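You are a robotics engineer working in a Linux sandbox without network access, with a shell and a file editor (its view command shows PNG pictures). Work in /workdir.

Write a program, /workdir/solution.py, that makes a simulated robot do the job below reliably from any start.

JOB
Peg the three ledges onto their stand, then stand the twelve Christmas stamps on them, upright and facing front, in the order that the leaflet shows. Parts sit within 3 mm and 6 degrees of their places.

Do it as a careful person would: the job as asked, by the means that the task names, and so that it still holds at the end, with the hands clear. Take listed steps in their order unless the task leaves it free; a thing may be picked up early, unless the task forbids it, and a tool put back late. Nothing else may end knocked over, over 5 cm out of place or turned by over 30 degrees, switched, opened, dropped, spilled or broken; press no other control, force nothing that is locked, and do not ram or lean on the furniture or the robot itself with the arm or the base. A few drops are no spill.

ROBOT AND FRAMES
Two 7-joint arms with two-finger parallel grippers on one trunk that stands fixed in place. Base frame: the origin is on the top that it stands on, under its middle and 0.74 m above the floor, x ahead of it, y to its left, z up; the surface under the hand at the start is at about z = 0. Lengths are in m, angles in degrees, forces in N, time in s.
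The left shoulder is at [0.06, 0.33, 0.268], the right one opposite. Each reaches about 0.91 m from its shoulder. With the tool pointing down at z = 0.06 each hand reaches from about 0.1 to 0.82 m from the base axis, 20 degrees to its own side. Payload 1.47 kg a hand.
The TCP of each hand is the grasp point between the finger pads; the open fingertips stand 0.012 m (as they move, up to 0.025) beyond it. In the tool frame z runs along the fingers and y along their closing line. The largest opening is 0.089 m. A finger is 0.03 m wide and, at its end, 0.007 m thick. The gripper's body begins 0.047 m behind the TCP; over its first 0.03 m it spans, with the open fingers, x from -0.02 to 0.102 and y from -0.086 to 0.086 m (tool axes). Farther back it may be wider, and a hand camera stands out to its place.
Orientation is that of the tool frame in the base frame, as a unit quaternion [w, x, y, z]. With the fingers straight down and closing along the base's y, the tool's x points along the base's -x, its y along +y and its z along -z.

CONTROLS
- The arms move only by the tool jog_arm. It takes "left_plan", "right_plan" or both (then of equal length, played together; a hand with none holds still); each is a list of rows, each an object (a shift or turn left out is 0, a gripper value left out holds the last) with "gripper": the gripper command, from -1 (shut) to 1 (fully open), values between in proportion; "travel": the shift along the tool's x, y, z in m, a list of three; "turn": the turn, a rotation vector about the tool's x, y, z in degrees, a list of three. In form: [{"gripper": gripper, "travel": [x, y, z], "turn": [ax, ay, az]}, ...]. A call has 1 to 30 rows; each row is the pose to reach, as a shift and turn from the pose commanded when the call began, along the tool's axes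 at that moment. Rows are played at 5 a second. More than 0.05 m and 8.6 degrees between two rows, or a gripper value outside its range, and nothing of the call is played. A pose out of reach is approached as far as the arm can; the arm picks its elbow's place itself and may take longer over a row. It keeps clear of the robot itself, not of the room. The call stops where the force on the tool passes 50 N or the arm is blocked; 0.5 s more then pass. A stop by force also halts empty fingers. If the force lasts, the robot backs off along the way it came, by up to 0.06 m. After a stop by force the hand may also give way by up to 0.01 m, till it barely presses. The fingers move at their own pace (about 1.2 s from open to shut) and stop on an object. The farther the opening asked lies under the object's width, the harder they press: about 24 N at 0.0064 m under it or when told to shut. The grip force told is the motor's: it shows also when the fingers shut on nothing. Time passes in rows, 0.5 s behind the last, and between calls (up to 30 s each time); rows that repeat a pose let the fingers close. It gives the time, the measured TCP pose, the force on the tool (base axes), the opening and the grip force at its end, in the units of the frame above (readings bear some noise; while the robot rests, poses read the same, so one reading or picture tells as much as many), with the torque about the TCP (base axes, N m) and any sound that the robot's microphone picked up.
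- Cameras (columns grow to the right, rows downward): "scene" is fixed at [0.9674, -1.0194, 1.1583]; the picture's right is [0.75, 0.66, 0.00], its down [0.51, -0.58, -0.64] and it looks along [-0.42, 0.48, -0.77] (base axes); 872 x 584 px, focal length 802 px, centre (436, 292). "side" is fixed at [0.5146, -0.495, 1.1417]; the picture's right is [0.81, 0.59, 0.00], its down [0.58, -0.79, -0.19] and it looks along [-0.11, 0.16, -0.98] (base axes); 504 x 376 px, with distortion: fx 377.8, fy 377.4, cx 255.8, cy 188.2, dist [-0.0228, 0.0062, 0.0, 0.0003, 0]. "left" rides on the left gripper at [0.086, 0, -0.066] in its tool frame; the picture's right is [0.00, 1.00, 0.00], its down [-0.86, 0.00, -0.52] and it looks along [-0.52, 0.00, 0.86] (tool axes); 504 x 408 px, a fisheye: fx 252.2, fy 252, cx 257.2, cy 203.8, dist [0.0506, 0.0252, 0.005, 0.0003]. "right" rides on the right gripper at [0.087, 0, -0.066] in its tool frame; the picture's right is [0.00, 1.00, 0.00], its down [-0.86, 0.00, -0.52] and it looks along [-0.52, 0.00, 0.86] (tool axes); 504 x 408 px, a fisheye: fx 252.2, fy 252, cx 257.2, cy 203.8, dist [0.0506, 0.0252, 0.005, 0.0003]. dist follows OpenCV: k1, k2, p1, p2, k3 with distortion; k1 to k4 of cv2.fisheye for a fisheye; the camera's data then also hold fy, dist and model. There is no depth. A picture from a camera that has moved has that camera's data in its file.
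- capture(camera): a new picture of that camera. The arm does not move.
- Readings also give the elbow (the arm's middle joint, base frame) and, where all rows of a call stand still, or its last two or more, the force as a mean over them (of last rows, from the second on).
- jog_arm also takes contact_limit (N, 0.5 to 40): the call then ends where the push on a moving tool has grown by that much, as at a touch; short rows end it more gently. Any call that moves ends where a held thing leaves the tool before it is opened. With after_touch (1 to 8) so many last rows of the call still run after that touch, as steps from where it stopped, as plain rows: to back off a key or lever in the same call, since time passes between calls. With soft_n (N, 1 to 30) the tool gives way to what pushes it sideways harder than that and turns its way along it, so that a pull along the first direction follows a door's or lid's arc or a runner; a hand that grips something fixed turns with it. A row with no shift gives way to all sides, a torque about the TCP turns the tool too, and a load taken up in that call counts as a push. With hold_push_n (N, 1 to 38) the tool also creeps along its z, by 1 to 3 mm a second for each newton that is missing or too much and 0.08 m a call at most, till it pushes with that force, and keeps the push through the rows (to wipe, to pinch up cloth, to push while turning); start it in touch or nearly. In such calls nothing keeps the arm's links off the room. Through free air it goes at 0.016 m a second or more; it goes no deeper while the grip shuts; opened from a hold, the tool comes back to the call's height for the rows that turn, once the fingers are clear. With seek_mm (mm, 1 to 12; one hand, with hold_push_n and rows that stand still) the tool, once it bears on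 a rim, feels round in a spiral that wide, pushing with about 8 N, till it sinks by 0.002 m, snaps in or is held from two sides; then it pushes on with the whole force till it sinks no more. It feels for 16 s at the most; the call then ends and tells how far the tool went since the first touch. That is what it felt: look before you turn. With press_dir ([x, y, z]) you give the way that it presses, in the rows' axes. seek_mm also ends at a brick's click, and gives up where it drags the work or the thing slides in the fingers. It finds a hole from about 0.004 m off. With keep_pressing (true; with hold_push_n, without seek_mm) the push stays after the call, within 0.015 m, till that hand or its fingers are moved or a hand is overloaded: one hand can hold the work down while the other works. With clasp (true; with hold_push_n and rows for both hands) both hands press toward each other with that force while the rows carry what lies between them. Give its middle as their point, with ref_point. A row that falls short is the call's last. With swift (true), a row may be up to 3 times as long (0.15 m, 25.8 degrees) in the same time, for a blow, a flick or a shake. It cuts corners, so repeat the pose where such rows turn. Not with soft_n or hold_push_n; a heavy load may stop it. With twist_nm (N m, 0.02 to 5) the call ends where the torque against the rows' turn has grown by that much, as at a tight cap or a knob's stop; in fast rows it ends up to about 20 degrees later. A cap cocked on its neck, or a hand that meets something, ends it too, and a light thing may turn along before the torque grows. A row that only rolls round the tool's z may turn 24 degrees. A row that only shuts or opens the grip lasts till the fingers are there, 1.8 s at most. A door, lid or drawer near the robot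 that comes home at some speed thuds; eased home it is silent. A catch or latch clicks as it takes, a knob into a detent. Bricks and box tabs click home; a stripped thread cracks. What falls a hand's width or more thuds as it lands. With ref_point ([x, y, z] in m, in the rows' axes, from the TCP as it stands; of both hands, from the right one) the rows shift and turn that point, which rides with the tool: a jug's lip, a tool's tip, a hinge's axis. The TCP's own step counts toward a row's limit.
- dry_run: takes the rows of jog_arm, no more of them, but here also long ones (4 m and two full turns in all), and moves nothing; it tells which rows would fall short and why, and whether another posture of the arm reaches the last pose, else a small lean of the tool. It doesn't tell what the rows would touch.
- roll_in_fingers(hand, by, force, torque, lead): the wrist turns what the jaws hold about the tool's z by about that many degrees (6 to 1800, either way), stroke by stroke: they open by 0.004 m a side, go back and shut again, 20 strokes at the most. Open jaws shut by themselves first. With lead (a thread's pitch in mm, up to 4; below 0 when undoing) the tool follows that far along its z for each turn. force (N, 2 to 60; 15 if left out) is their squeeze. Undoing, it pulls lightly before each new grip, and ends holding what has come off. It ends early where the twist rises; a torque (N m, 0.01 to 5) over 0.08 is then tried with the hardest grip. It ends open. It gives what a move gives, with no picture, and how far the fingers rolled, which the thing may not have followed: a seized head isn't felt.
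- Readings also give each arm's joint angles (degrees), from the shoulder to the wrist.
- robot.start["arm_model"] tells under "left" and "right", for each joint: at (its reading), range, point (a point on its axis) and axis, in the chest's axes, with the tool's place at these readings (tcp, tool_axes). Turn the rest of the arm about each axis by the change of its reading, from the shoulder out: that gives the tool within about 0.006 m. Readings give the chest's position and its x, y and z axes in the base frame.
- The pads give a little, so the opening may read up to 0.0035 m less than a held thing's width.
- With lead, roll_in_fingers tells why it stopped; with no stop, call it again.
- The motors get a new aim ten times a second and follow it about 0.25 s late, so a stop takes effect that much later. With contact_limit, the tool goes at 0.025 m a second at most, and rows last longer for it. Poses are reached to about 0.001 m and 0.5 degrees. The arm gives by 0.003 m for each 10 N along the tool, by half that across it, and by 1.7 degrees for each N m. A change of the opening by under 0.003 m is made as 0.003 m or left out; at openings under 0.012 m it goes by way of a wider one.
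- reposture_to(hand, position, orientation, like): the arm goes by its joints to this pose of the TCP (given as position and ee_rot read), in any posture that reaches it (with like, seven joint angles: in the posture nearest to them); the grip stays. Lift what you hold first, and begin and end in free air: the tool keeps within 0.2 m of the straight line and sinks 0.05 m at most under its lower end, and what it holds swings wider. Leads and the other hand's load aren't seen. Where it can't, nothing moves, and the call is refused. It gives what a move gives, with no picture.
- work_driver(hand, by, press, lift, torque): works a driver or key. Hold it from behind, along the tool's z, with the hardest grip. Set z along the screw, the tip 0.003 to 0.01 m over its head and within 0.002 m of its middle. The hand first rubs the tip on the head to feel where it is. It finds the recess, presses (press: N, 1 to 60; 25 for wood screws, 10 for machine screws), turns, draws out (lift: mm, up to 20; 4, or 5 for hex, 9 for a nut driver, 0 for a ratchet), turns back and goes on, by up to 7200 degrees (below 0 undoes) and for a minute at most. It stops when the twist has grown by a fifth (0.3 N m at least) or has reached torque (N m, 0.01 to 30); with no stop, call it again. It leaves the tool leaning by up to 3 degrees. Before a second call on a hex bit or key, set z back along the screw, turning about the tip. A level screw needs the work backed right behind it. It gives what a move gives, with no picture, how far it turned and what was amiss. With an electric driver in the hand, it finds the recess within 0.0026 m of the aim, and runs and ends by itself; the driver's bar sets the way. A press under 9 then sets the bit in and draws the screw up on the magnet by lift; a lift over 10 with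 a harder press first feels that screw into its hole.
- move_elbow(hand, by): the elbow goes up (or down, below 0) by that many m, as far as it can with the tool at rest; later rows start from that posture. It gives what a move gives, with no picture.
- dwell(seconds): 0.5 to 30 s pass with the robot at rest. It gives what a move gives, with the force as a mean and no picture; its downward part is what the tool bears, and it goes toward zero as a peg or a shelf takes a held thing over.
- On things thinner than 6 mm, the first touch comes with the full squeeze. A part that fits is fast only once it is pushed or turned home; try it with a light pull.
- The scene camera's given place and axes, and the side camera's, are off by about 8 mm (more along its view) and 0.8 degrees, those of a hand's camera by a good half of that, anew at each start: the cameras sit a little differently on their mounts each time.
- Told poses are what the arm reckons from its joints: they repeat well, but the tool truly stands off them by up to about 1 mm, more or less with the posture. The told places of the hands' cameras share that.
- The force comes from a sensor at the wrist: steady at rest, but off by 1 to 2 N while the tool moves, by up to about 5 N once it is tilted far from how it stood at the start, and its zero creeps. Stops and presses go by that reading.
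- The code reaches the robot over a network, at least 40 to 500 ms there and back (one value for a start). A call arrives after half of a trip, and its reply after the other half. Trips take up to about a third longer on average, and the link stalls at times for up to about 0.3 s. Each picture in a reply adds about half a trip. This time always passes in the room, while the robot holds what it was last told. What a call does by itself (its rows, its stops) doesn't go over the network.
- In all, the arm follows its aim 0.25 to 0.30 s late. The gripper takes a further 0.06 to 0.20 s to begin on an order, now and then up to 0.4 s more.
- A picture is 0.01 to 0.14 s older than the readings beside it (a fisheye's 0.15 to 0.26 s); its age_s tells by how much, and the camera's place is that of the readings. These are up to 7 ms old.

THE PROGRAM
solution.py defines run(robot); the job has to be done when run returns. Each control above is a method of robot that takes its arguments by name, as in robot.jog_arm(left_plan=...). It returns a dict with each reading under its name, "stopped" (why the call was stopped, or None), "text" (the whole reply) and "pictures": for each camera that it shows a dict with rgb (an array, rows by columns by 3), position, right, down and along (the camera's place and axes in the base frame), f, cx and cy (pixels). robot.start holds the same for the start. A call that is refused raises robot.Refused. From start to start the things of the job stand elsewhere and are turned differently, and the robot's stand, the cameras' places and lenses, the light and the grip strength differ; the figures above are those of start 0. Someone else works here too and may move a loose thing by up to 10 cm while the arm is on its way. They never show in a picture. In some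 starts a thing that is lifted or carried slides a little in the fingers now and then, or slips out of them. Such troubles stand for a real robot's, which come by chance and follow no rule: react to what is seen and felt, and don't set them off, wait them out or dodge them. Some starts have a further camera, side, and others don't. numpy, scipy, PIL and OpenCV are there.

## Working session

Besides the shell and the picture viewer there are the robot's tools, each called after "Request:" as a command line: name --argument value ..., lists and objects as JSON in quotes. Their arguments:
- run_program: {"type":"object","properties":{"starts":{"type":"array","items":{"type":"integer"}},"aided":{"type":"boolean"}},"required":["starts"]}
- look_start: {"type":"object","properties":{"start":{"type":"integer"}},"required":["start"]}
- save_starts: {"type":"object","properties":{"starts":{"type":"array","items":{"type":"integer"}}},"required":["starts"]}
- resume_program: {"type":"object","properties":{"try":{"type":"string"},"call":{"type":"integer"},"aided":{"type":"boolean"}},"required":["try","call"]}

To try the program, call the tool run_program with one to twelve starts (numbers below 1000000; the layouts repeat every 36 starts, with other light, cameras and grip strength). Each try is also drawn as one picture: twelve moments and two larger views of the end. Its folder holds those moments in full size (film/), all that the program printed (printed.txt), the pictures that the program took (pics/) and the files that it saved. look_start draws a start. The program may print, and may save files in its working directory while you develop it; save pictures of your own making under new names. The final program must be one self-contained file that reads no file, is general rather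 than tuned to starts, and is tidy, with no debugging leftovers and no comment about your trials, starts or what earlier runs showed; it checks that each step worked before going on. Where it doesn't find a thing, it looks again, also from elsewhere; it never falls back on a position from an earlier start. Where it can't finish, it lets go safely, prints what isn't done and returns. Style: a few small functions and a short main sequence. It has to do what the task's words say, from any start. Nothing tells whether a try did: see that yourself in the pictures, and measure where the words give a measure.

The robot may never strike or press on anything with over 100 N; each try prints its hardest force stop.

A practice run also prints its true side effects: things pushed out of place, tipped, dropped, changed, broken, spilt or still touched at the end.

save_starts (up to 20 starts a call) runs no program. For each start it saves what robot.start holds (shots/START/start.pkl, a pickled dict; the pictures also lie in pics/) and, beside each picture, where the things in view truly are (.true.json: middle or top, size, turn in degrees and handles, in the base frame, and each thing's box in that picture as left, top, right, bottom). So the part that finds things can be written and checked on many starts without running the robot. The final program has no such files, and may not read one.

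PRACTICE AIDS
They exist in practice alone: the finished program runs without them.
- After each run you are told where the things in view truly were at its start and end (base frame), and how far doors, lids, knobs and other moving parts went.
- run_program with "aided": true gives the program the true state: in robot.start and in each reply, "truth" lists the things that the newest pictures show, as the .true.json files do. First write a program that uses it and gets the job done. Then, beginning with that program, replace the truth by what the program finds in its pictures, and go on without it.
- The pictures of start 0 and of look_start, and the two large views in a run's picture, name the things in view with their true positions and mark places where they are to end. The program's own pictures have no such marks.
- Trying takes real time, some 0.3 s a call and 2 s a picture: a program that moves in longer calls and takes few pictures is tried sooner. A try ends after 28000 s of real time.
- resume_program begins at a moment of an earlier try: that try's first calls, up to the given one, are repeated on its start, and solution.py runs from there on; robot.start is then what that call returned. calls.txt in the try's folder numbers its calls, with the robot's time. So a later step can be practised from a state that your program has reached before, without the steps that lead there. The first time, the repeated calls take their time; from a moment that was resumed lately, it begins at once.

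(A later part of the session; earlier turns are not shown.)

Request:
run_program --starts '[14,16,17,18,19,23]' --aided true

```text
start 14: the program ran to its end; ended at 1827 s after 1004 calls; force stops 0; side effects: none; picture: runs/017_start14/film.png
truly, at the start (base frame, m): ledge stand middle [0.277, -0.315, 0.07], turned 90.0 degrees; stamp ledge middle [0.538, -0.319, 0.015], turned 90.0 degrees; stamp ledge middle [0.472, -0.315, 0.015], turned 90.0 degrees; stamp ledge middle [0.406, -0.311, 0.015], turned 90.0 degrees; sled stamp middle [0.313, -0.577, 0.023], turned 84.0 degrees; robin stamp middle [0.487, 0.033, 0.023], turned 91.0 degrees; drum stamp middle [0.4, -0.577, 0.023], turned 91.0 degrees; bow stamp middle [0.487, -0.663, 0.023], turned 96.0 degrees; cocoa stamp middle [0.4, -0.663, 0.023], turned 91.0 degrees; wool hat stamp middle [0.313, 0.033, 0.023], turned 92.0 degrees; pudding stamp middle [0.487, -0.577, 0.023], turned 96.0 degrees; skate stamp middle [0.487, -0.053, 0.023], turned 95.0 degrees; snowman stamp middle [0.4, 0.033, 0.023], turned 84.0 degrees; candy cane stamp middle [0.4, -0.053, 0.023], turned 96.0 degrees; cottage stamp middle [0.313, -0.663, 0.023], turned 91.0 degrees; lantern stamp middle [0.313, -0.053, 0.023], turned 90.0 degrees
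truly, at the end (base frame, m): ledge stand middle [0.277, -0.315, 0.07], turned 90.0 degrees; stamp ledge middle [0.541, -0.317, 0.015], turned 90.0 degrees; stamp ledge middle [0.473, -0.315, 0.015], turned 90.0 degrees; stamp ledge middle [0.406, -0.311, 0.015], turned 90.0 degrees; sled stamp middle [0.314, -0.577, 0.023], turned 84.0 degrees; robin stamp middle [0.435, -0.351, 0.03], turned 90.0 degrees; drum stamp middle [0.4, -0.577, 0.023], turned 91.0 degrees; bow stamp middle [0.487, -0.663, 0.023], turned 96.0 degrees; cocoa stamp middle [0.4, -0.663, 0.023], turned 91.0 degrees; wool hat stamp middle [0.314, 0.033, 0.023], turned 92.0 degrees; pudding stamp middle [0.487, -0.578, 0.023], turned 96.0 degrees; skate stamp middle [0.488, -0.053, 0.023], turned 95.0 degrees; snowman stamp middle [0.427, -0.282, 0.034], turned 98.0 degrees; candy cane stamp middle [0.4, -0.054, 0.023], turned 96.0 degrees; cottage stamp middle [0.314, -0.664, 0.023], turned 92.0 degrees; lantern stamp middle [0.313, -0.054, 0.023], turned 90.0 degrees
[pic 14] peg_ledge 2: the fingers have no room at any ledge
[pic 19] peg_ledge 2: the fingers have no room at any ledge
[pic 24] peg_ledge 2: the fingers have no room at any ledge
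[pic 29] peg_ledge 2: the fingers have no room at any ledge
[pic 34] peg_ledge 2: the fingers have no room at any ledge
[pic 39] peg_ledge 1: the fingers have no room at any ledge
[pic 44] peg_ledge 1: the fingers have no room at any ledge
[pic 49] peg_ledge 1: the fingers have no room at any ledge
[pic 54] peg_ledge 1: the fingers have no room at any ledge
[pic 59] peg_ledge 1: the fingers have no room at any ledge
[pic 64] peg_ledge 0: the fingers have no room at any ledge
[pic 69] peg_ledge 0: the fingers have no room at any ledge
[pic 74] peg_ledge 0: the fingers have no room at any ledge
[pic 79] peg_ledge 0: the fingers have no room at any ledge
[pic 84] peg_ledge 0: the fingers have no room at any ledge
[pic 88] stamp 1 of row 1 INJECTED drop at [160. -14.  85.] tilt 15
[pic 90] LANDED snowman stamp [149.  32.  34.] 99.0 73
[pic 97] stamp 2 of row 1 there is nothing under it
[pic 99] LANDED candy cane stamp [123. 261.  23.] 96.0 90
[pic 106] stamp 3 of row 1 there is nothing under it
[pic 108] LANDED cottage stamp [  36. -349.   23.] 92.0 90
[pic 114] stamp 4 of row 1 it has slid in the fingers
[pic 116] LANDED lantern stamp [ 36. 261.  23.] 90.0 90
[pic 123] stamp 1 of row 2 there is nothing under it
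[pic 125] LANDED cocoa stamp [ 122. -348.   23.] 91.0 90
[pic 132] stamp 2 of row 2 it has slid in the fingers
[pic 134] LANDED wool hat stamp [ 38. 348.  23.] 92.0 90
[pic 141] stamp 3 of row 2 there is nothing under it
[pic 143] LANDED pudding stamp [ 210. -264.   23.] 96.0 90
[pic 150] stamp 4 of row 2 there is nothing under it
[pic 152] LANDED skate stamp [211. 261.  23.] 95.0 90
[pic 159] stamp 1 of row 3 there is nothing under it
[pic 161] LANDED sled stamp [  37. -262.   23.] 84.0 90
[pic 166] stamp 2 of row 3 INJECTED drop at [143. -35.  99.] tilt 15
[pic 168] LANDED robin stamp [158. -36.  30.] 90.0 59
[pic 175] stamp 3 of row 3 there is nothing under it
[pic 177] LANDED drum stamp [ 123. -262.   23.] 91.0 90
[pic 184] stamp 4 of row 3 there is nothing under it
[pic 186] LANDED bow stamp [ 209. -349.   23.] 96.0 90
[pic 189] END cpu 72.558294217

start 16: the program ran to its end; ended at 1806 s after 963 calls; force stops 0; side effects: none; picture: runs/017_start16/film.png
truly, at the start (base frame, m): ledge stand middle [0.327, -0.265, 0.07], turned 90.0 degrees; stamp ledge middle [0.588, -0.269, 0.015], turned 90.0 degrees; stamp ledge middle [0.522, -0.265, 0.015], turned 90.0 degrees; stamp ledge middle [0.456, -0.261, 0.015], turned 90.0 degrees; sled stamp middle [0.363, -0.527, 0.023], turned 84.0 degrees; robin stamp middle [0.537, 0.083, 0.023], turned 91.0 degrees; drum stamp middle [0.45, -0.527, 0.023], turned 91.0 degrees; bow stamp middle [0.537, -0.613, 0.023], turned 96.0 degrees; cocoa stamp middle [0.45, -0.613, 0.023], turned 91.0 degrees; wool hat stamp middle [0.363, 0.083, 0.023], turned 92.0 degrees; pudding stamp middle [0.537, -0.527, 0.023], turned 96.0 degrees; skate stamp middle [0.537, -0.003, 0.023], turned 95.0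 degrees; snowman stamp middle [0.45, 0.083, 0.023], turned 84.0 degrees; candy cane stamp middle [0.45, -0.003, 0.023], turned 96.0 degrees; cottage stamp middle [0.363, -0.613, 0.023], turned 91.0 degrees; lantern stamp middle [0.363, -0.003, 0.023], turned 90.0 degrees
truly, at the end (base frame, m): ledge stand middle [0.327, -0.265, 0.07], turned 90.0 degrees; stamp ledge middle [0.592, -0.259, 0.015], turned 90.0 degrees; stamp ledge middle [0.524, -0.266, 0.015], turned 90.0 degrees; stamp ledge middle [0.456, -0.262, 0.015], turned 90.0 degrees; sled stamp middle [0.362, -0.528, 0.023], turned 85.0 degrees; robin stamp middle [0.535, -0.229, 0.034], turned 152.0 degrees; drum stamp middle [0.418, -0.186, 0.035], turned 2.0 degrees; bow stamp middle [0.537, -0.614, 0.023], turned 96.0 degrees; cocoa stamp middle [0.45, -0.614, 0.023], turned 91.0 degrees; wool hat stamp middle [0.363, 0.083, 0.023], turned 92.0 degrees; pudding stamp middle [0.484, -0.249, 0.029], turned 90.0 degrees; skate stamp middle [0.303, -0.165, 0.031], turned 109.0 degrees; snowman stamp middle [0.357, -0.347, 0.041], turned -66.0 degrees; candy cane stamp middle [0.45, -0.003, 0.023], turned 96.0 degrees; cottage stamp middle [0.364, -0.613, 0.023], turned 91.0 degrees; lantern stamp middle [0.363, -0.004, 0.023], turned 90.0 degrees
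[pic 14] peg_ledge 2: the fingers have no room at any ledge
[pic 19] peg_ledge 2: the fingers have no room at any ledge
[pic 24] peg_ledge 2: the fingers have no room at any ledge
[pic 29] peg_ledge 2: the fingers have no room at any ledge
[pic 34] peg_ledge 2: the fingers have no room at any ledge
[pic 39] peg_ledge 1: the fingers have no room at any ledge
[pic 44] peg_ledge 1: the fingers have no room at any ledge
[pic 49] peg_ledge 1: the fingers have no room at any ledge
[pic 54] peg_ledge 1: the fingers have no room at any ledge
[pic 59] peg_ledge 1: the fingers have no room at any ledge
[pic 64] peg_ledge 0: the fingers have no room at any ledge
[pic 69] peg_ledge 0: the fingers have no room at any ledge
[pic 74] peg_ledge 0: the fingers have no room at any ledge
[pic 79] peg_ledge 0: the fingers have no room at any ledge
[pic 84] peg_ledge 0: the fingers have no room at any ledge
[pic 89] stamp 1 of row 1 INJECTED drop at [ -36. -107.  179.] tilt -45
[pic 91] LANDED snowman stamp [ 31. -87.  41.] -173.0 90
[pic 98] stamp 2 of row 1 there is nothing under it
[pic 100] LANDED candy cane stamp [121. 261.  23.] 96.0 90
[pic 107] stamp 3 of row 1 there is nothing under it
[pic 109] LANDED cottage stamp [  35. -348.   23.] 91.0 90
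[pic 116] stamp 4 of row 1 there is nothing under it
[pic 118] LANDED lantern stamp [ 34. 261.  23.] 90.0 90
[pic 125] stamp 1 of row 2 there is nothing under it
[pic 127] LANDED cocoa stamp [ 121. -349.   23.] 91.0 90
[pic 132] stamp 3 of row 2 INJECTED drop at [160.  36.  85.] tilt 15
[pic 134] LANDED pudding stamp [139.  24.  34.] 86.0 98
[pic 140] stamp 4 of row 2 INJECTED drop at [ 19. 107. 134.] tilt -45
[pic 142] LANDED skate stamp [-25. 100.  31.] 109.0 90
[pic 149] stamp 1 of row 3 it does not go down into its place
[pic 151] LANDED sled stamp [  33. -263.   23.] 85.0 90
[pic 156] stamp 2 of row 3 INJECTED drop at [160. -13.  85.] tilt 15
[pic 158] LANDED robin stamp [191.  11.  41.] 155.0 95
[pic 163] stamp 3 of row 3 INJECTED drop at [132.  35. 106.] tilt 15
[pic 165] LANDED drum stamp [88. 72. 36.] 13.0 147
[pic 172] stamp 4 of row 3 there is nothing under it
[pic 174] LANDED bow stamp [ 208. -349.   23.] 96.0 90
[pic 177] END cpu 74.41968170199999

start 17: the program ran to its end; ended at 1780 s after 956 calls; force stops 0; side effects: none; picture: runs/017_start17/film.png
truly, at the start (base frame, m): ledge stand middle [0.277, -0.315, 0.07], turned 90.0 degrees; stamp ledge middle [0.538, -0.319, 0.015], turned 90.0 degrees; stamp ledge middle [0.472, -0.315, 0.015], turned 90.0 degrees; stamp ledge middle [0.406, -0.311, 0.015], turned 90.0 degrees; sled stamp middle [0.313, -0.577, 0.023], turned 84.0 degrees; robin stamp middle [0.487, 0.033, 0.023], turned 91.0 degrees; drum stamp middle [0.4, -0.577, 0.023], turned 91.0 degrees; bow stamp middle [0.487, -0.663, 0.023], turned 96.0 degrees; cocoa stamp middle [0.4, -0.663, 0.023], turned 91.0 degrees; wool hat stamp middle [0.313, 0.033, 0.023], turned 92.0 degrees; pudding stamp middle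 [0.487, -0.577, 0.023], turned 96.0 degrees; skate stamp middle [0.487, -0.053, 0.023], turned 95.0 degrees; snowman stamp middle [0.4, 0.033, 0.023], turned 84.0 degrees; candy cane stamp middle [0.4, -0.053, 0.023], turned 96.0 degrees; cottage stamp middle [0.313, -0.663, 0.023], turned 91.0 degrees; lantern stamp middle [0.313, -0.053, 0.023], turned 90.0 degrees
truly, at the end (base frame, m): ledge stand middle [0.277, -0.314, 0.07], turned 90.0 degrees; stamp ledge middle [0.536, -0.317, 0.015], turned 90.0 degrees; stamp ledge middle [0.473, -0.314, 0.015], turned 90.0 degrees; stamp ledge middle [0.405, -0.31, 0.015], turned 90.0 degrees; sled stamp middle [0.314, -0.577, 0.023], turned 85.0 degrees; robin stamp middle [0.439, -0.174, 0.039], turned 47.0 degrees; drum stamp middle [0.398, -0.28, 0.041], turned 95.0 degrees; bow stamp middle [0.487, -0.663, 0.023], turned 96.0 degrees; cocoa stamp middle [0.279, -0.418, 0.042], turned 90.0 degrees; wool hat stamp middle [0.313, 0.033, 0.023], turned 92.0 degrees; pudding stamp middle [0.487, -0.577, 0.023], turned 96.0 degrees; skate stamp middle [0.487, -0.052, 0.023], turned 94.0 degrees; snowman stamp middle [0.431, -0.134, 0.027], turned 90.0 degrees; candy cane stamp middle [0.4, -0.053, 0.023], turned 95.0 degrees; cottage stamp middle [0.313, -0.662, 0.023], turned 92.0 degrees; lantern stamp middle [0.312, -0.052, 0.023], turned 90.0 degrees
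[pic 14] peg_ledge 2: the fingers have no room at any ledge
[pic 19] peg_ledge 2: the fingers have no room at any ledge
[pic 24] peg_ledge 2: the fingers have no room at any ledge
[pic 29] peg_ledge 2: the fingers have no room at any ledge
[pic 34] peg_ledge 2: the fingers have no room at any ledge
[pic 39] peg_ledge 1: the fingers have no room at any ledge
[pic 44] peg_ledge 1: the fingers have no room at any ledge
[pic 49] peg_ledge 1: the fingers have no room at any ledge
[pic 54] peg_ledge 1: the fingers have no room at any ledge
[pic 59] peg_ledge 1: the fingers have no room at any ledge
[pic 64] peg_ledge 0: the fingers have no room at any ledge
[pic 69] peg_ledge 0: the fingers have no room at any ledge
[pic 74] peg_ledge 0: the fingers have no room at any ledge
[pic 79] peg_ledge 0: the fingers have no room at any ledge
[pic 84] peg_ledge 0: the fingers have no room at any ledge
[pic 88] stamp 1 of row 1 INJECTED drop at [159. -61.  85.] tilt 15
[pic 90] LANDED snowman stamp [153. -10.  33.] 108.0 82
[pic 97] stamp 2 of row 1 it has slid in the fingers
[pic 99] LANDED candy cane stamp [123. 261.  23.] 95.0 90
[pic 106] stamp 3 of row 1 there is nothing under it
[pic 108] LANDED cottage stamp [  36. -348.   23.] 92.0 90
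[pic 113] stamp 4 of row 1 INJECTED drop at [ 27. 262.  90.] tilt 45
[pic 115] LANDED lantern stamp [ 35. 262.  23.] 90.0 90
[pic 121] stamp 1 of row 2 INJECTED drop at [  18. -106.  134.] tilt -45
[pic 123] LANDED cocoa stamp [   2. -104.   42.] 90.0 0
[pic 129] stamp 2 of row 2 there is nothing under it
[pic 131] LANDED wool hat stamp [ 36. 347.  23.] 92.0 90
[pic 136] stamp 3 of row 2 INJECTED drop at [ 198. -264.   90.] tilt 45
[pic 138] LANDED pudding stamp [ 210. -263.   23.] 96.0 90
[pic 145] stamp 4 of row 2 there is nothing under it
[pic 147] LANDED skate stamp [210. 262.  23.] 94.0 90
[pic 154] stamp 1 of row 3 there is nothing under it
[pic 156] LANDED sled stamp [  37. -263.   23.] 85.0 90
[pic 161] stamp 2 of row 3 INJECTED drop at [150. -35.  93.] tilt 15
[pic 163] LANDED robin stamp [163. -58.  37.] 1.0 46
[pic 168] stamp 3 of row 3 INJECTED drop at [132.  35. 105.] tilt 15
[pic 170] LANDED drum stamp [121.  34.  41.] 95.0 10
[pic 177] stamp 4 of row 3 there is nothing under it
[pic 179] LANDED bow stamp [ 210. -349.   23.] 96.0 90
[pic 182] END cpu 75.28711557199999

start 18: the program crashed; ended at 44 s after 28 calls; force stops 0; side effects: none; picture: runs/017_start18/film.png
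truly, at the start (base frame, m): ledge stand middle [0.277, -0.315, 0.07], turned 90.0 degrees; stamp ledge middle [0.538, -0.319, 0.015], turned 90.0 degrees; stamp ledge middle [0.472, -0.315, 0.015], turned 90.0 degrees; stamp ledge middle [0.406, -0.311, 0.015], turned 90.0 degrees; sled stamp middle [0.313, -0.577, 0.023], turned 84.0 degrees; robin stamp middle [0.487, 0.033, 0.023], turned 91.0 degrees; drum stamp middle [0.4, -0.577, 0.023], turned 91.0 degrees; bow stamp middle [0.487, -0.663, 0.023], turned 96.0 degrees; cocoa stamp middle [0.4, -0.663, 0.023], turned 91.0 degrees; wool hat stamp middle [0.313, 0.033, 0.023], turned 92.0 degrees; pudding stamp middle [0.487, -0.577, 0.023], turned 96.0 degrees; skate stamp middle [0.487, -0.053, 0.023], turned 95.0 degrees; snowman stamp middle [0.4, 0.033, 0.023], turned 84.0 degrees; candy cane stamp middle [0.4, -0.053, 0.023], turned 96.0 degrees; cottage stamp middle [0.313, -0.663, 0.023], turned 91.0 degrees; lantern stamp middle [0.313, -0.053, 0.023], turned 90.0 degrees
truly, at the end (base frame, m): ledge stand middle [0.277, -0.315, 0.07], turned 90.0 degrees; stamp ledge middle [0.538, -0.319, 0.015], turned 90.0 degrees; stamp ledge middle [0.472, -0.315, 0.015], turned 90.0 degrees; stamp ledge middle [0.406, -0.311, 0.015], turned 90.0 degrees; sled stamp middle [0.313, -0.577, 0.023], turned 84.0 degrees; robin stamp middle [0.487, 0.033, 0.023], turned 91.0 degrees; drum stamp middle [0.4, -0.577, 0.023], turned 91.0 degrees; bow stamp middle [0.487, -0.663, 0.023], turned 96.0 degrees; cocoa stamp middle [0.4, -0.663, 0.023], turned 91.0 degrees; wool hat stamp middle [0.313, 0.033, 0.023], turned 92.0 degrees; pudding stamp middle [0.487, -0.577, 0.023], turned 96.0 degrees; skate stamp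 middle [0.487, -0.053, 0.023], turned 95.0 degrees; snowman stamp middle [0.4, 0.033, 0.023], turned 84.0 degrees; candy cane stamp middle [0.4, -0.053, 0.023], turned 96.0 degrees; cottage stamp middle [0.313, -0.663, 0.023], turned 91.0 degrees; lantern stamp middle [0.313, -0.053, 0.023], turned 90.0 degrees
Traceback (most recent call last):
  File "solution.py", line 952, in run
    t0 = _time.process_time(); _run0(_Proxy(robot)); print('END cpu', _time.process_time() - t0)
                               ~~~~~^^^^^^^^^^^^^^^
  File "solution.py", line 979, in _run0
    survey(bench)
    ~~~~~~^^^^^^^
  File "solution.py", line 637, in survey
    note_tray(bench, side, view)
    ~~~~~~~~~^^^^^^^^^^^^^^^^^^^
  File "solution.py", line 644, in note_tray
    bench.trays[side] = first([find_tray(view, guess)], "a tray was not found")
                        ~~~~~^^^^^^^^^^^^^^^^^^^^^^^^^^^^^^^^^^^^^^^^^^^^^^^^^^
  File "solution.py", line 597, in first
    raise Trouble(trouble)
<run_path>.Trouble: a tray was not found

start 19: the program ran to its end; ended at 1915 s after 952 calls; force stops 0; side effects: none; picture: runs/017_start19/film.png
truly, at the start (base frame, m): ledge stand middle [0.277, -0.265, 0.07], turned 90.0 degrees; stamp ledge middle [0.538, -0.269, 0.015], turned 90.0 degrees; stamp ledge middle [0.472, -0.265, 0.015], turned 90.0 degrees; stamp ledge middle [0.406, -0.261, 0.015], turned 90.0 degrees; sled stamp middle [0.313, -0.527, 0.023], turned 84.0 degrees; robin stamp middle [0.487, 0.083, 0.023], turned 91.0 degrees; drum stamp middle [0.4, -0.527, 0.023], turned 91.0 degrees; bow stamp middle [0.487, -0.613, 0.023], turned 96.0 degrees; cocoa stamp middle [0.4, -0.613, 0.023], turned 91.0 degrees; wool hat stamp middle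 [0.313, 0.083, 0.023], turned 92.0 degrees; pudding stamp middle [0.487, -0.527, 0.023], turned 96.0 degrees; skate stamp middle [0.487, -0.003, 0.023], turned 95.0 degrees; snowman stamp middle [0.4, 0.083, 0.023], turned 84.0 degrees; candy cane stamp middle [0.4, -0.003, 0.023], turned 96.0 degrees; cottage stamp middle [0.313, -0.613, 0.023], turned 91.0 degrees; lantern stamp middle [0.313, -0.003, 0.023], turned 90.0 degrees
truly, at the end (base frame, m): ledge stand middle [0.277, -0.265, 0.07], turned 90.0 degrees; stamp ledge middle [0.539, -0.252, 0.015], turned 90.0 degrees; stamp ledge middle [0.472, -0.266, 0.015], turned 90.0 degrees; stamp ledge middle [0.406, -0.262, 0.015], turned 90.0 degrees; sled stamp middle [0.498, -0.343, 0.031], turned -180.0 degrees; robin stamp middle [0.436, -0.156, 0.032], turned 89.0 degrees; drum stamp middle [0.434, -0.248, 0.029], turned 90.0 degrees; bow stamp middle [0.488, -0.613, 0.023], turned 96.0 degrees; cocoa stamp middle [0.4, -0.614, 0.023], turned 91.0 degrees; wool hat stamp middle [0.313, 0.082, 0.023], turned 92.0 degrees; pudding stamp middle [0.372, -0.226, 0.029], turned 89.0 degrees; skate stamp middle [0.487, -0.004, 0.023], turned 95.0 degrees; snowman stamp middle [0.406, 0.045, 0.033], turned 80.0 degrees; candy cane stamp middle [0.489, -0.262, 0.034], turned 2.0 degrees; cottage stamp middle [0.313, -0.613, 0.023], turned 91.0 degrees; lantern stamp middle [0.262, -0.156, 0.031], turned 94.0 degrees
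[pic 14] peg_ledge 2: the fingers have no room at any ledge
[pic 19] peg_ledge 2: the fingers have no room at any ledge
[pic 24] peg_ledge 2: the fingers have no room at any ledge
[pic 29] peg_ledge 2: the fingers have no room at any ledge
[pic 34] peg_ledge 2: the fingers have no room at any ledge
[pic 39] peg_ledge 1: the fingers have no room at any ledge
[pic 44] peg_ledge 1: the fingers have no room at any ledge
[pic 49] peg_ledge 1: the fingers have no room at any ledge
[pic 54] peg_ledge 1: the fingers have no room at any ledge
[pic 59] peg_ledge 1: the fingers have no room at any ledge
[pic 64] peg_ledge 0: the fingers have no room at any ledge
[pic 69] peg_ledge 0: the fingers have no room at any ledge
[pic 74] peg_ledge 0: the fingers have no room at any ledge
[pic 79] peg_ledge 0: the fingers have no room at any ledge
[pic 84] peg_ledge 0: the fingers have no room at any ledge
[pic 88] stamp 1 of row 1 INJECTED drop at [136. 260.  88.] tilt 15
[pic 90] LANDED snowman stamp [128. 310.  33.] 80.0 90
[pic 97] stamp 2 of row 1 it has moved
[pic 99] LANDED candy cane stamp [211.   3.  34.] 2.0 90
[pic 106] stamp 3 of row 1 there is nothing under it
[pic 108] LANDED cottage stamp [  35. -348.   23.] 91.0 90
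[pic 114] stamp 4 of row 1 INJECTED drop at [-33. 107. 184.] tilt -45
[pic 116] LANDED lantern stamp [-16. 109.  31.] 94.0 90
[pic 122] stamp 1 of row 2 there is nothing under it
[pic 124] LANDED cocoa stamp [ 122. -349.   23.] 91.0 90
[pic 131] stamp 2 of row 2 there is nothing under it
[pic 133] LANDED wool hat stamp [ 35. 347.  23.] 92.0 90
[pic 138] stamp 3 of row 2 INJECTED drop at [ 78.  36. 151.] tilt 15
[pic 140] LANDED pudding stamp [95. 39. 29.] 89.0 0
[pic 147] stamp 4 of row 2 there is nothing under it
[pic 149] LANDED skate stamp [209. 261.  23.] 95.0 90
[pic 156] stamp 1 of row 3 it has moved
[pic 158] LANDED sled stamp [220. -78.  31.] -180.0 90
[pic 164] stamp 2 of row 3 it has slid in the fingers
[pic 166] stamp 3 of row 3 INJECTED drop at [132.  36. 105.] tilt 15
[pic 168] LANDED drum stamp [156.  17.  29.] 90.0 132
[pic 175] stamp 4 of row 3 there is nothing under it
[pic 177] LANDED bow stamp [ 210. -348.   23.] 96.0 90
[pic 180] END cpu 84.94406576099999

start 23: the program ran to its end; ended at 1687 s after 932 calls; force stops 0; side effects: none; picture: runs/017_start23/film.png
truly, at the start (base frame, m): ledge stand middle [0.277, -0.215, 0.07], turned 90.0 degrees; stamp ledge middle [0.538, -0.219, 0.015], turned 90.0 degrees; stamp ledge middle [0.472, -0.215, 0.015], turned 90.0 degrees; stamp ledge middle [0.406, -0.211, 0.015], turned 90.0 degrees; sled stamp middle [0.313, -0.477, 0.023], turned 84.0 degrees; robin stamp middle [0.487, 0.133, 0.023], turned 91.0 degrees; drum stamp middle [0.4, -0.477, 0.023], turned 91.0 degrees; bow stamp middle [0.487, -0.563, 0.023], turned 96.0 degrees; cocoa stamp middle [0.4, -0.563, 0.023], turned 91.0 degrees; wool hat stamp middle [0.313, 0.133, 0.023], turned 92.0 degrees;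 pudding stamp middle [0.487, -0.477, 0.023], turned 96.0 degrees; skate stamp middle [0.487, 0.047, 0.023], turned 95.0 degrees; snowman stamp middle [0.4, 0.133, 0.023], turned 84.0 degrees; candy cane stamp middle [0.4, 0.047, 0.023], turned 96.0 degrees; cottage stamp middle [0.313, -0.563, 0.023], turned 91.0 degrees; lantern stamp middle [0.313, 0.047, 0.023], turned 90.0 degrees
truly, at the end (base frame, m): ledge stand middle [0.287, -0.187, 0.07], turned 90.0 degrees; stamp ledge middle [0.543, -0.212, 0.015], turned 90.0 degrees; stamp ledge middle [0.472, -0.216, 0.015], turned 90.0 degrees; stamp ledge middle [0.405, -0.211, 0.015], turned 90.0 degrees; sled stamp middle [0.501, -0.3, 0.029], turned 0.0 degrees; robin stamp middle [0.486, -0.122, 0.034], turned 155.0 degrees; drum stamp middle [0.398, -0.457, 0.028], turned 87.0 degrees; bow stamp middle [0.447, -0.684, 0.02], turned 96.0 degrees; cocoa stamp middle [0.36, -0.684, 0.02], turned 91.0 degrees; wool hat stamp middle [0.311, 0.126, 0.023], turned 93.0 degrees; pudding stamp middle [0.387, -0.51, 0.019], turned 82.0 degrees; skate stamp middle [0.5, -0.252, 0.03], turned -90.0 degrees; snowman stamp middle [0.42, 0.091, 0.033], turned 29.0 degrees; candy cane stamp middle [0.385, 0.024, 0.023], turned 95.0 degrees; cottage stamp middle [0.273, -0.683, 0.02], turned 92.0 degrees; lantern stamp middle [0.313, 0.04, 0.023], turned 91.0 degrees
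[pic 17] peg_ledge 2: the fingers have no room at any ledge
[pic 22] peg_ledge 2: the fingers have no room at any ledge
[pic 27] peg_ledge 2: the fingers have no room at any ledge
[pic 32] peg_ledge 2: the fingers have no room at any ledge
[pic 37] peg_ledge 2: the fingers have no room at any ledge
[pic 42] peg_ledge 1: the fingers have no room at any ledge
[pic 47] peg_ledge 1: the fingers have no room at any ledge
[pic 52] peg_ledge 1: the fingers have no room at any ledge
[pic 57] peg_ledge 1: the fingers have no room at any ledge
[pic 62] peg_ledge 1: the fingers have no room at any ledge
[pic 67] peg_ledge 0: the fingers have no room at any ledge
[pic 72] peg_ledge 0: the fingers have no room at any ledge
[pic 77] peg_ledge 0: the fingers have no room at any ledge
[pic 82] peg_ledge 0: the fingers have no room at any ledge
[pic 87] peg_ledge 0: the fingers have no room at any ledge
[pic 91] stamp 1 of row 1 INJECTED drop at [143. 213.  87.] tilt 15
[pic 93] LANDED snowman stamp [131. 283.  33.] 57.0 90
[pic 98] stamp 2 of row 1 the fingers met something on their way down
[pic 100] LANDED candy cane stamp [ 94. 212.  23.] 95.0 90
[pic 107] stamp 3 of row 1 there is nothing under it
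[pic 109] LANDED cottage stamp [  30. -377.   23.] 92.0 90
[pic 113] stamp 4 of row 1 it has moved
[pic 115] LANDED lantern stamp [ 23. 227.  23.] 91.0 90
[pic 122] stamp 1 of row 2 there is nothing under it
[pic 124] LANDED cocoa stamp [ 117. -375.   23.] 91.0 90
[pic 128] stamp 2 of row 2 it has moved
[pic 130] LANDED wool hat stamp [ 20. 313.  23.] 93.0 90
[pic 135] stamp 3 of row 2 INJECTED drop at [ 160. -102.   85.] tilt 15
[pic 137] LANDED pudding stamp [ 159. -162.   30.] 90.0 129
[pic 144] stamp 4 of row 2 it has moved
[pic 146] LANDED skate stamp [200. -27.  34.] 180.0 90
[pic 153] stamp 1 of row 3 it has moved
[pic 155] LANDED sled stamp [ 201. -106.   34.] 0.0 90
[pic 162] stamp 2 of row 3 it has moved
[pic 164] LANDED robin stamp [197.  53.  34.] 180.0 90
[pic 171] stamp 3 of row 3 there is nothing under it
[pic 173] LANDED drum stamp [ 113. -269.   28.] 87.0 90
[pic 177] stamp 4 of row 3 it has moved
[pic 179] LANDED bow stamp [ 165. -495.   20.] 96.0 90
[pic 182] END cpu 101.935527306
```

```bash
cd /workdir && ls && wc -l src/*.py dev/*.py && cat build.sh && cat src/p1.py
```

```text
build.sh
dev
pics
runs
shots
solution.py
src
src_016
start0
tmp
  197 src/p1.py
  265 src/p2.py
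  413 src/p3.py
   36 dev/cam0.py
  119 dev/core.py
   25 dev/data.py
   77 dev/debug.py
   29 dev/e1.py
   45 dev/e2.py
   24 dev/e3.py
   48 dev/e4.py
   78 dev/e5.py
   20 dev/env.py
   33 dev/env2.py
   14 dev/fin.py
   93 dev/leaf.py
   87 dev/lib0.py
   41 dev/marks.py
   34 dev/sim0.py
   17 dev/stat.py
   78 dev/view.py
   23 dev/x_drop.py
   24 dev/x_drop1.py
 1820 total
#!/bin/bash
cd /workdir; cat src/p1.py src/p2.py src/p3.py > solution.py
[ "$1" = dev ] && cat dev/debug.py >> solution.py
python -c "import ast;ast.parse(open('/workdir/solution.py').read())" && wc -l solution.py
"""Pegs three ledges onto their stand and stands twelve stamps on them in the leaflet's order.

The right arm does the work, guided by the camera on its hand. Lengths are in m, angles in degrees.
"""
import contextlib
import itertools

import cv2
import numpy as np
from scipy.optimize import least_squares
from scipy.spatial.transform import Rotation

X, Y, Z = np.eye(3)
inv = np.linalg.inv

FULL_OPENING = 0.0888
MAT, TRAY_FLOOR = 0.007, 0.011
STEPS = [(-0.053, 0.117), (0.001, 0.072), (0.055, 0.027)]  # x and z in the stand's frame, top row first
PEG_Y, PEG_TIP = 0.15, 0.0135
LEDGE = np.array([0.036, 0.328, 0.015])
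LEDGE_FLOOR = 0.012
TRAY_WALLS = [wall for side in (-1, 1)
              for wall in (((side * 0.1445, 0), (0.003, 0.202)), ((0, side * 0.0995), (0.292, 0.003)))]
THICKNESS, SPACING = 0.024, 0.071  # of a stamp, and from stamp to stamp on a ledge
BAR_LENGTH, BAR_PITCH, DRAWN_SCALE = 0.302, 0.085, 1.3  # the ledges and stamps as the leaflet draws them


class Trouble(Exception):
    """A step did not work out."""


# ---------------------------------------------------------------- poses (4 x 4) and boxes

def shift(*offset):
    pose = np.eye(4)
    pose[:3, 3] = np.ravel(offset)
    return pose


def turn(axis, degrees=1.0):
    pose = np.eye(4)
    pose[:3, :3] = cv2.Rodrigues(np.radians(degrees) * np.asarray(axis, float))[0]
    return pose


def nudge(change):
    """The pose for three shifts in mm and three turns in degrees."""
    return shift(np.asarray(change[:3]) / 1000) @ turn(change[3:])


def tool(x, y, z, heading=0, tilt=0):
    """A hand pose with the camera toward `heading` and the fingers leaning that way by `tilt`."""
    return shift(x, y, z) @ turn(Z, heading) @ turn(Y, -tilt) @ turn(X, 180)


def apply(pose, points):
    return np.asarray(points) @ pose[:3, :3].T + pose[:3, 3]


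def turn_of(pose):
    return Rotation.from_matrix(pose[:3, :3]).as_rotvec(degrees=True)


def heading_of(pose):
    return np.degrees(np.arctan2(-pose[0, 1], pose[1, 1]))


def near(a, b, length, degrees=180):
    way = inv(a) @ b
    return np.linalg.norm(way[:3, 3]) < length and np.linalg.norm(turn_of(way)) <= degrees


def raised(pose, height):
    return shift(0, 0, height) @ pose


def box_points(low, high, count):
    return np.array(list(itertools.product(*np.linspace(low, high, count).T)))


def clearance(points, boxes):
    """The least distance from points to boxes, given as (pose, size); below zero inside one."""
    beyond = np.array([abs(apply(inv(pose), points)) - np.divide(size, 2) for pose, size in boxes])
    return (np.linalg.norm(beyond.clip(0), axis=-1) + beyond.max(-1).clip(None, 0)).min()


# ---------------------------------------------------------------- the arm

def finger_reach(opening):
    """How far the fingertips stand beyond the TCP."""
    return np.sqrt(0.055 ** 2 - (opening / 2 - 0.009) ** 2) - 0.03


def pinch(width, *place):
    """The hand pose that puts the fingertips, shut to `width`, at a place given as for `tool`."""
    return tool(*place) @ shift(0, 0, -finger_reach(width))


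def hand_points(opening, width):
    """Points (tool frame) of the fingers as they shut to `width`, the gripper's body, the camera and the wrist."""
    tip, side = finger_reach(width), opening / 2
    half = np.vstack([box_points((-0.015, width / 2, tip - 0.03), (0.015, side + 0.007, tip), 7),
                      box_points((-0.015, side, -0.047), (0.015, side + 0.025, tip - 0.045), 3),
                      box_points((-0.02, 0, -0.077), (0.02, side + 0.042, -0.047), 3),
                      box_points((0.02, 0, -0.1), (0.102, 0.03, -0.047), 3),
                      box_points((-0.065, 0, -0.25), (0.045, 0.045, -0.1), 4)])
    return np.vstack([half, half * [1, -1, 1]])


class Arm:
    LOW = np.array([-130, -50, -45, 20, -150, 15, -168.])
    HIGH = np.array([130, 100, 45, 171, 150, 160, 168.])

    def __init__(self, robot, hand):
        self.robot, self.hand = robot, hand
        self.model = robot.start["arm_model"][hand]
        self.chest = shift(robot.start["chest position"])
        self.chest[:3, :3] = np.transpose(robot.start["chest axes"])
        self.read(robot.start)
        self.aim = self.pose

    def read(self, reply):
        self.pose = shift(reply[self.hand + "_position"])
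        self.pose[:3, :3] = Rotation.from_quat(np.roll(reply[self.hand + "_ee_rot"], -1)).as_matrix()
        self.opening = reply[self.hand + "_opening"]
        self.joints = reply[self.hand + "_joint angles"]
        self.load = -reply[self.hand + "_wrist_force"][2]
        return reply["stopped"]

    def forward(self, joints):
        pose = self.chest
        for angle, at, point, axis in zip(joints, *(self.model[key] for key in ("at", "point", "axis"))):
            pose = pose @ shift(point) @ turn(axis, angle - at) @ shift(np.negative(point))
        end = shift(self.model["tcp"])
        end[:3, :3] = np.transpose(self.model["tool_axes"])
        return pose @ end

    def posture(self, pose):
        """Joint angles for a pose, elbow up and well within the limits, or None."""
        def miss(joints):
            error = inv(pose) @ self.forward(joints)
            return np.r_[error[:3, 3] * 1000, turn_of(error) * 5, joints[2] * 0.005]

        reach = apply(pose, [0, 0, -0.25]) - apply(self.chest, self.model["point"][0])
        swivel = np.degrees(np.arctan2(reach[1], reach[0]))
        twist = swivel - heading_of(pose @ turn(X, 180))
        for bend in (0, -np.copysign(90, twist)):
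            seed = np.clip([swivel, 10, 0, 130, bend, 60, twist - bend], self.LOW + 1, self.HIGH - 1)
            fit = least_squares(miss, seed, bounds=(self.LOW, self.HIGH), max_nfev=60)
            if np.linalg.norm(fit.fun[:6]) < 1:
                return fit.x
        return None

    def reaches(self, *poses):
        return all(self.posture(pose) is not None for pose in poses)

    def swing(self, pose, joints):
        """Goes by the joints to a pose in free air."""
        quaternion = np.roll(Rotation.from_matrix(pose[:3, :3]).as_quat(), 1)
        stopped = self.read(self.robot.reposture_to(hand=self.hand, position=pose[:3, 3].tolist(),
                                                    orientation=quaternion.tolist(), like=joints.tolist()))
        self.aim = self.pose if stopped else pose
        if stopped:
            raise Trouble(stopped)

    def go(self, pose, opening=None, step=0.025, rest=0, **options):
        """Goes straight to a pose, or with contact_limit as far as a touch."""
        share = 0
        while share < 1:
            way = inv(self.aim) @ pose
            travel, swivel = way[:3, 3], turn_of(way)
            count = int(max(np.linalg.norm(travel) / step, np.linalg.norm(swivel) / 8)) + 1
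            shares = np.arange(1, min(count, 30 - rest) + 1) / count
            share = shares[-1]
            grip = {} if opening is None else {"gripper": min(2 * float(opening) / FULL_OPENING - 1, 1)}
            rows = [{"travel": (travel * part).tolist(), "turn": (swivel * part).tolist(), **grip}
                    for part in [*shares, *[share] * rest]]
            stopped = self.read(self.robot.jog_arm(**{self.hand + "_plan": rows}, **options))
            if stopped and "row's line" in stopped:
                self.aim = self.aim @ shift(travel * ((inv(self.aim) @ self.pose)[:3, 3] @ travel) / (travel @ travel))
                return
            if stopped:
                self.aim = self.pose
                raise Trouble(stopped)
            self.aim = self.aim @ shift(travel * share) @ turn(swivel * share)

    def feel(self, pose, limit, slack):
        """Goes gently toward a pose, past brief touches; tells whether it got within `slack` of it."""
        for _ in range(6):
            before = self.pose
            self.go(pose, step=0.0025, contact_limit=limit)
            if near(self.pose, pose, slack) or near(self.pose, before, 0.0005):
                break
        return near(self.pose, pose, slack)

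    def grip(self, opening):
        self.go(self.aim, opening, rest=3)
```

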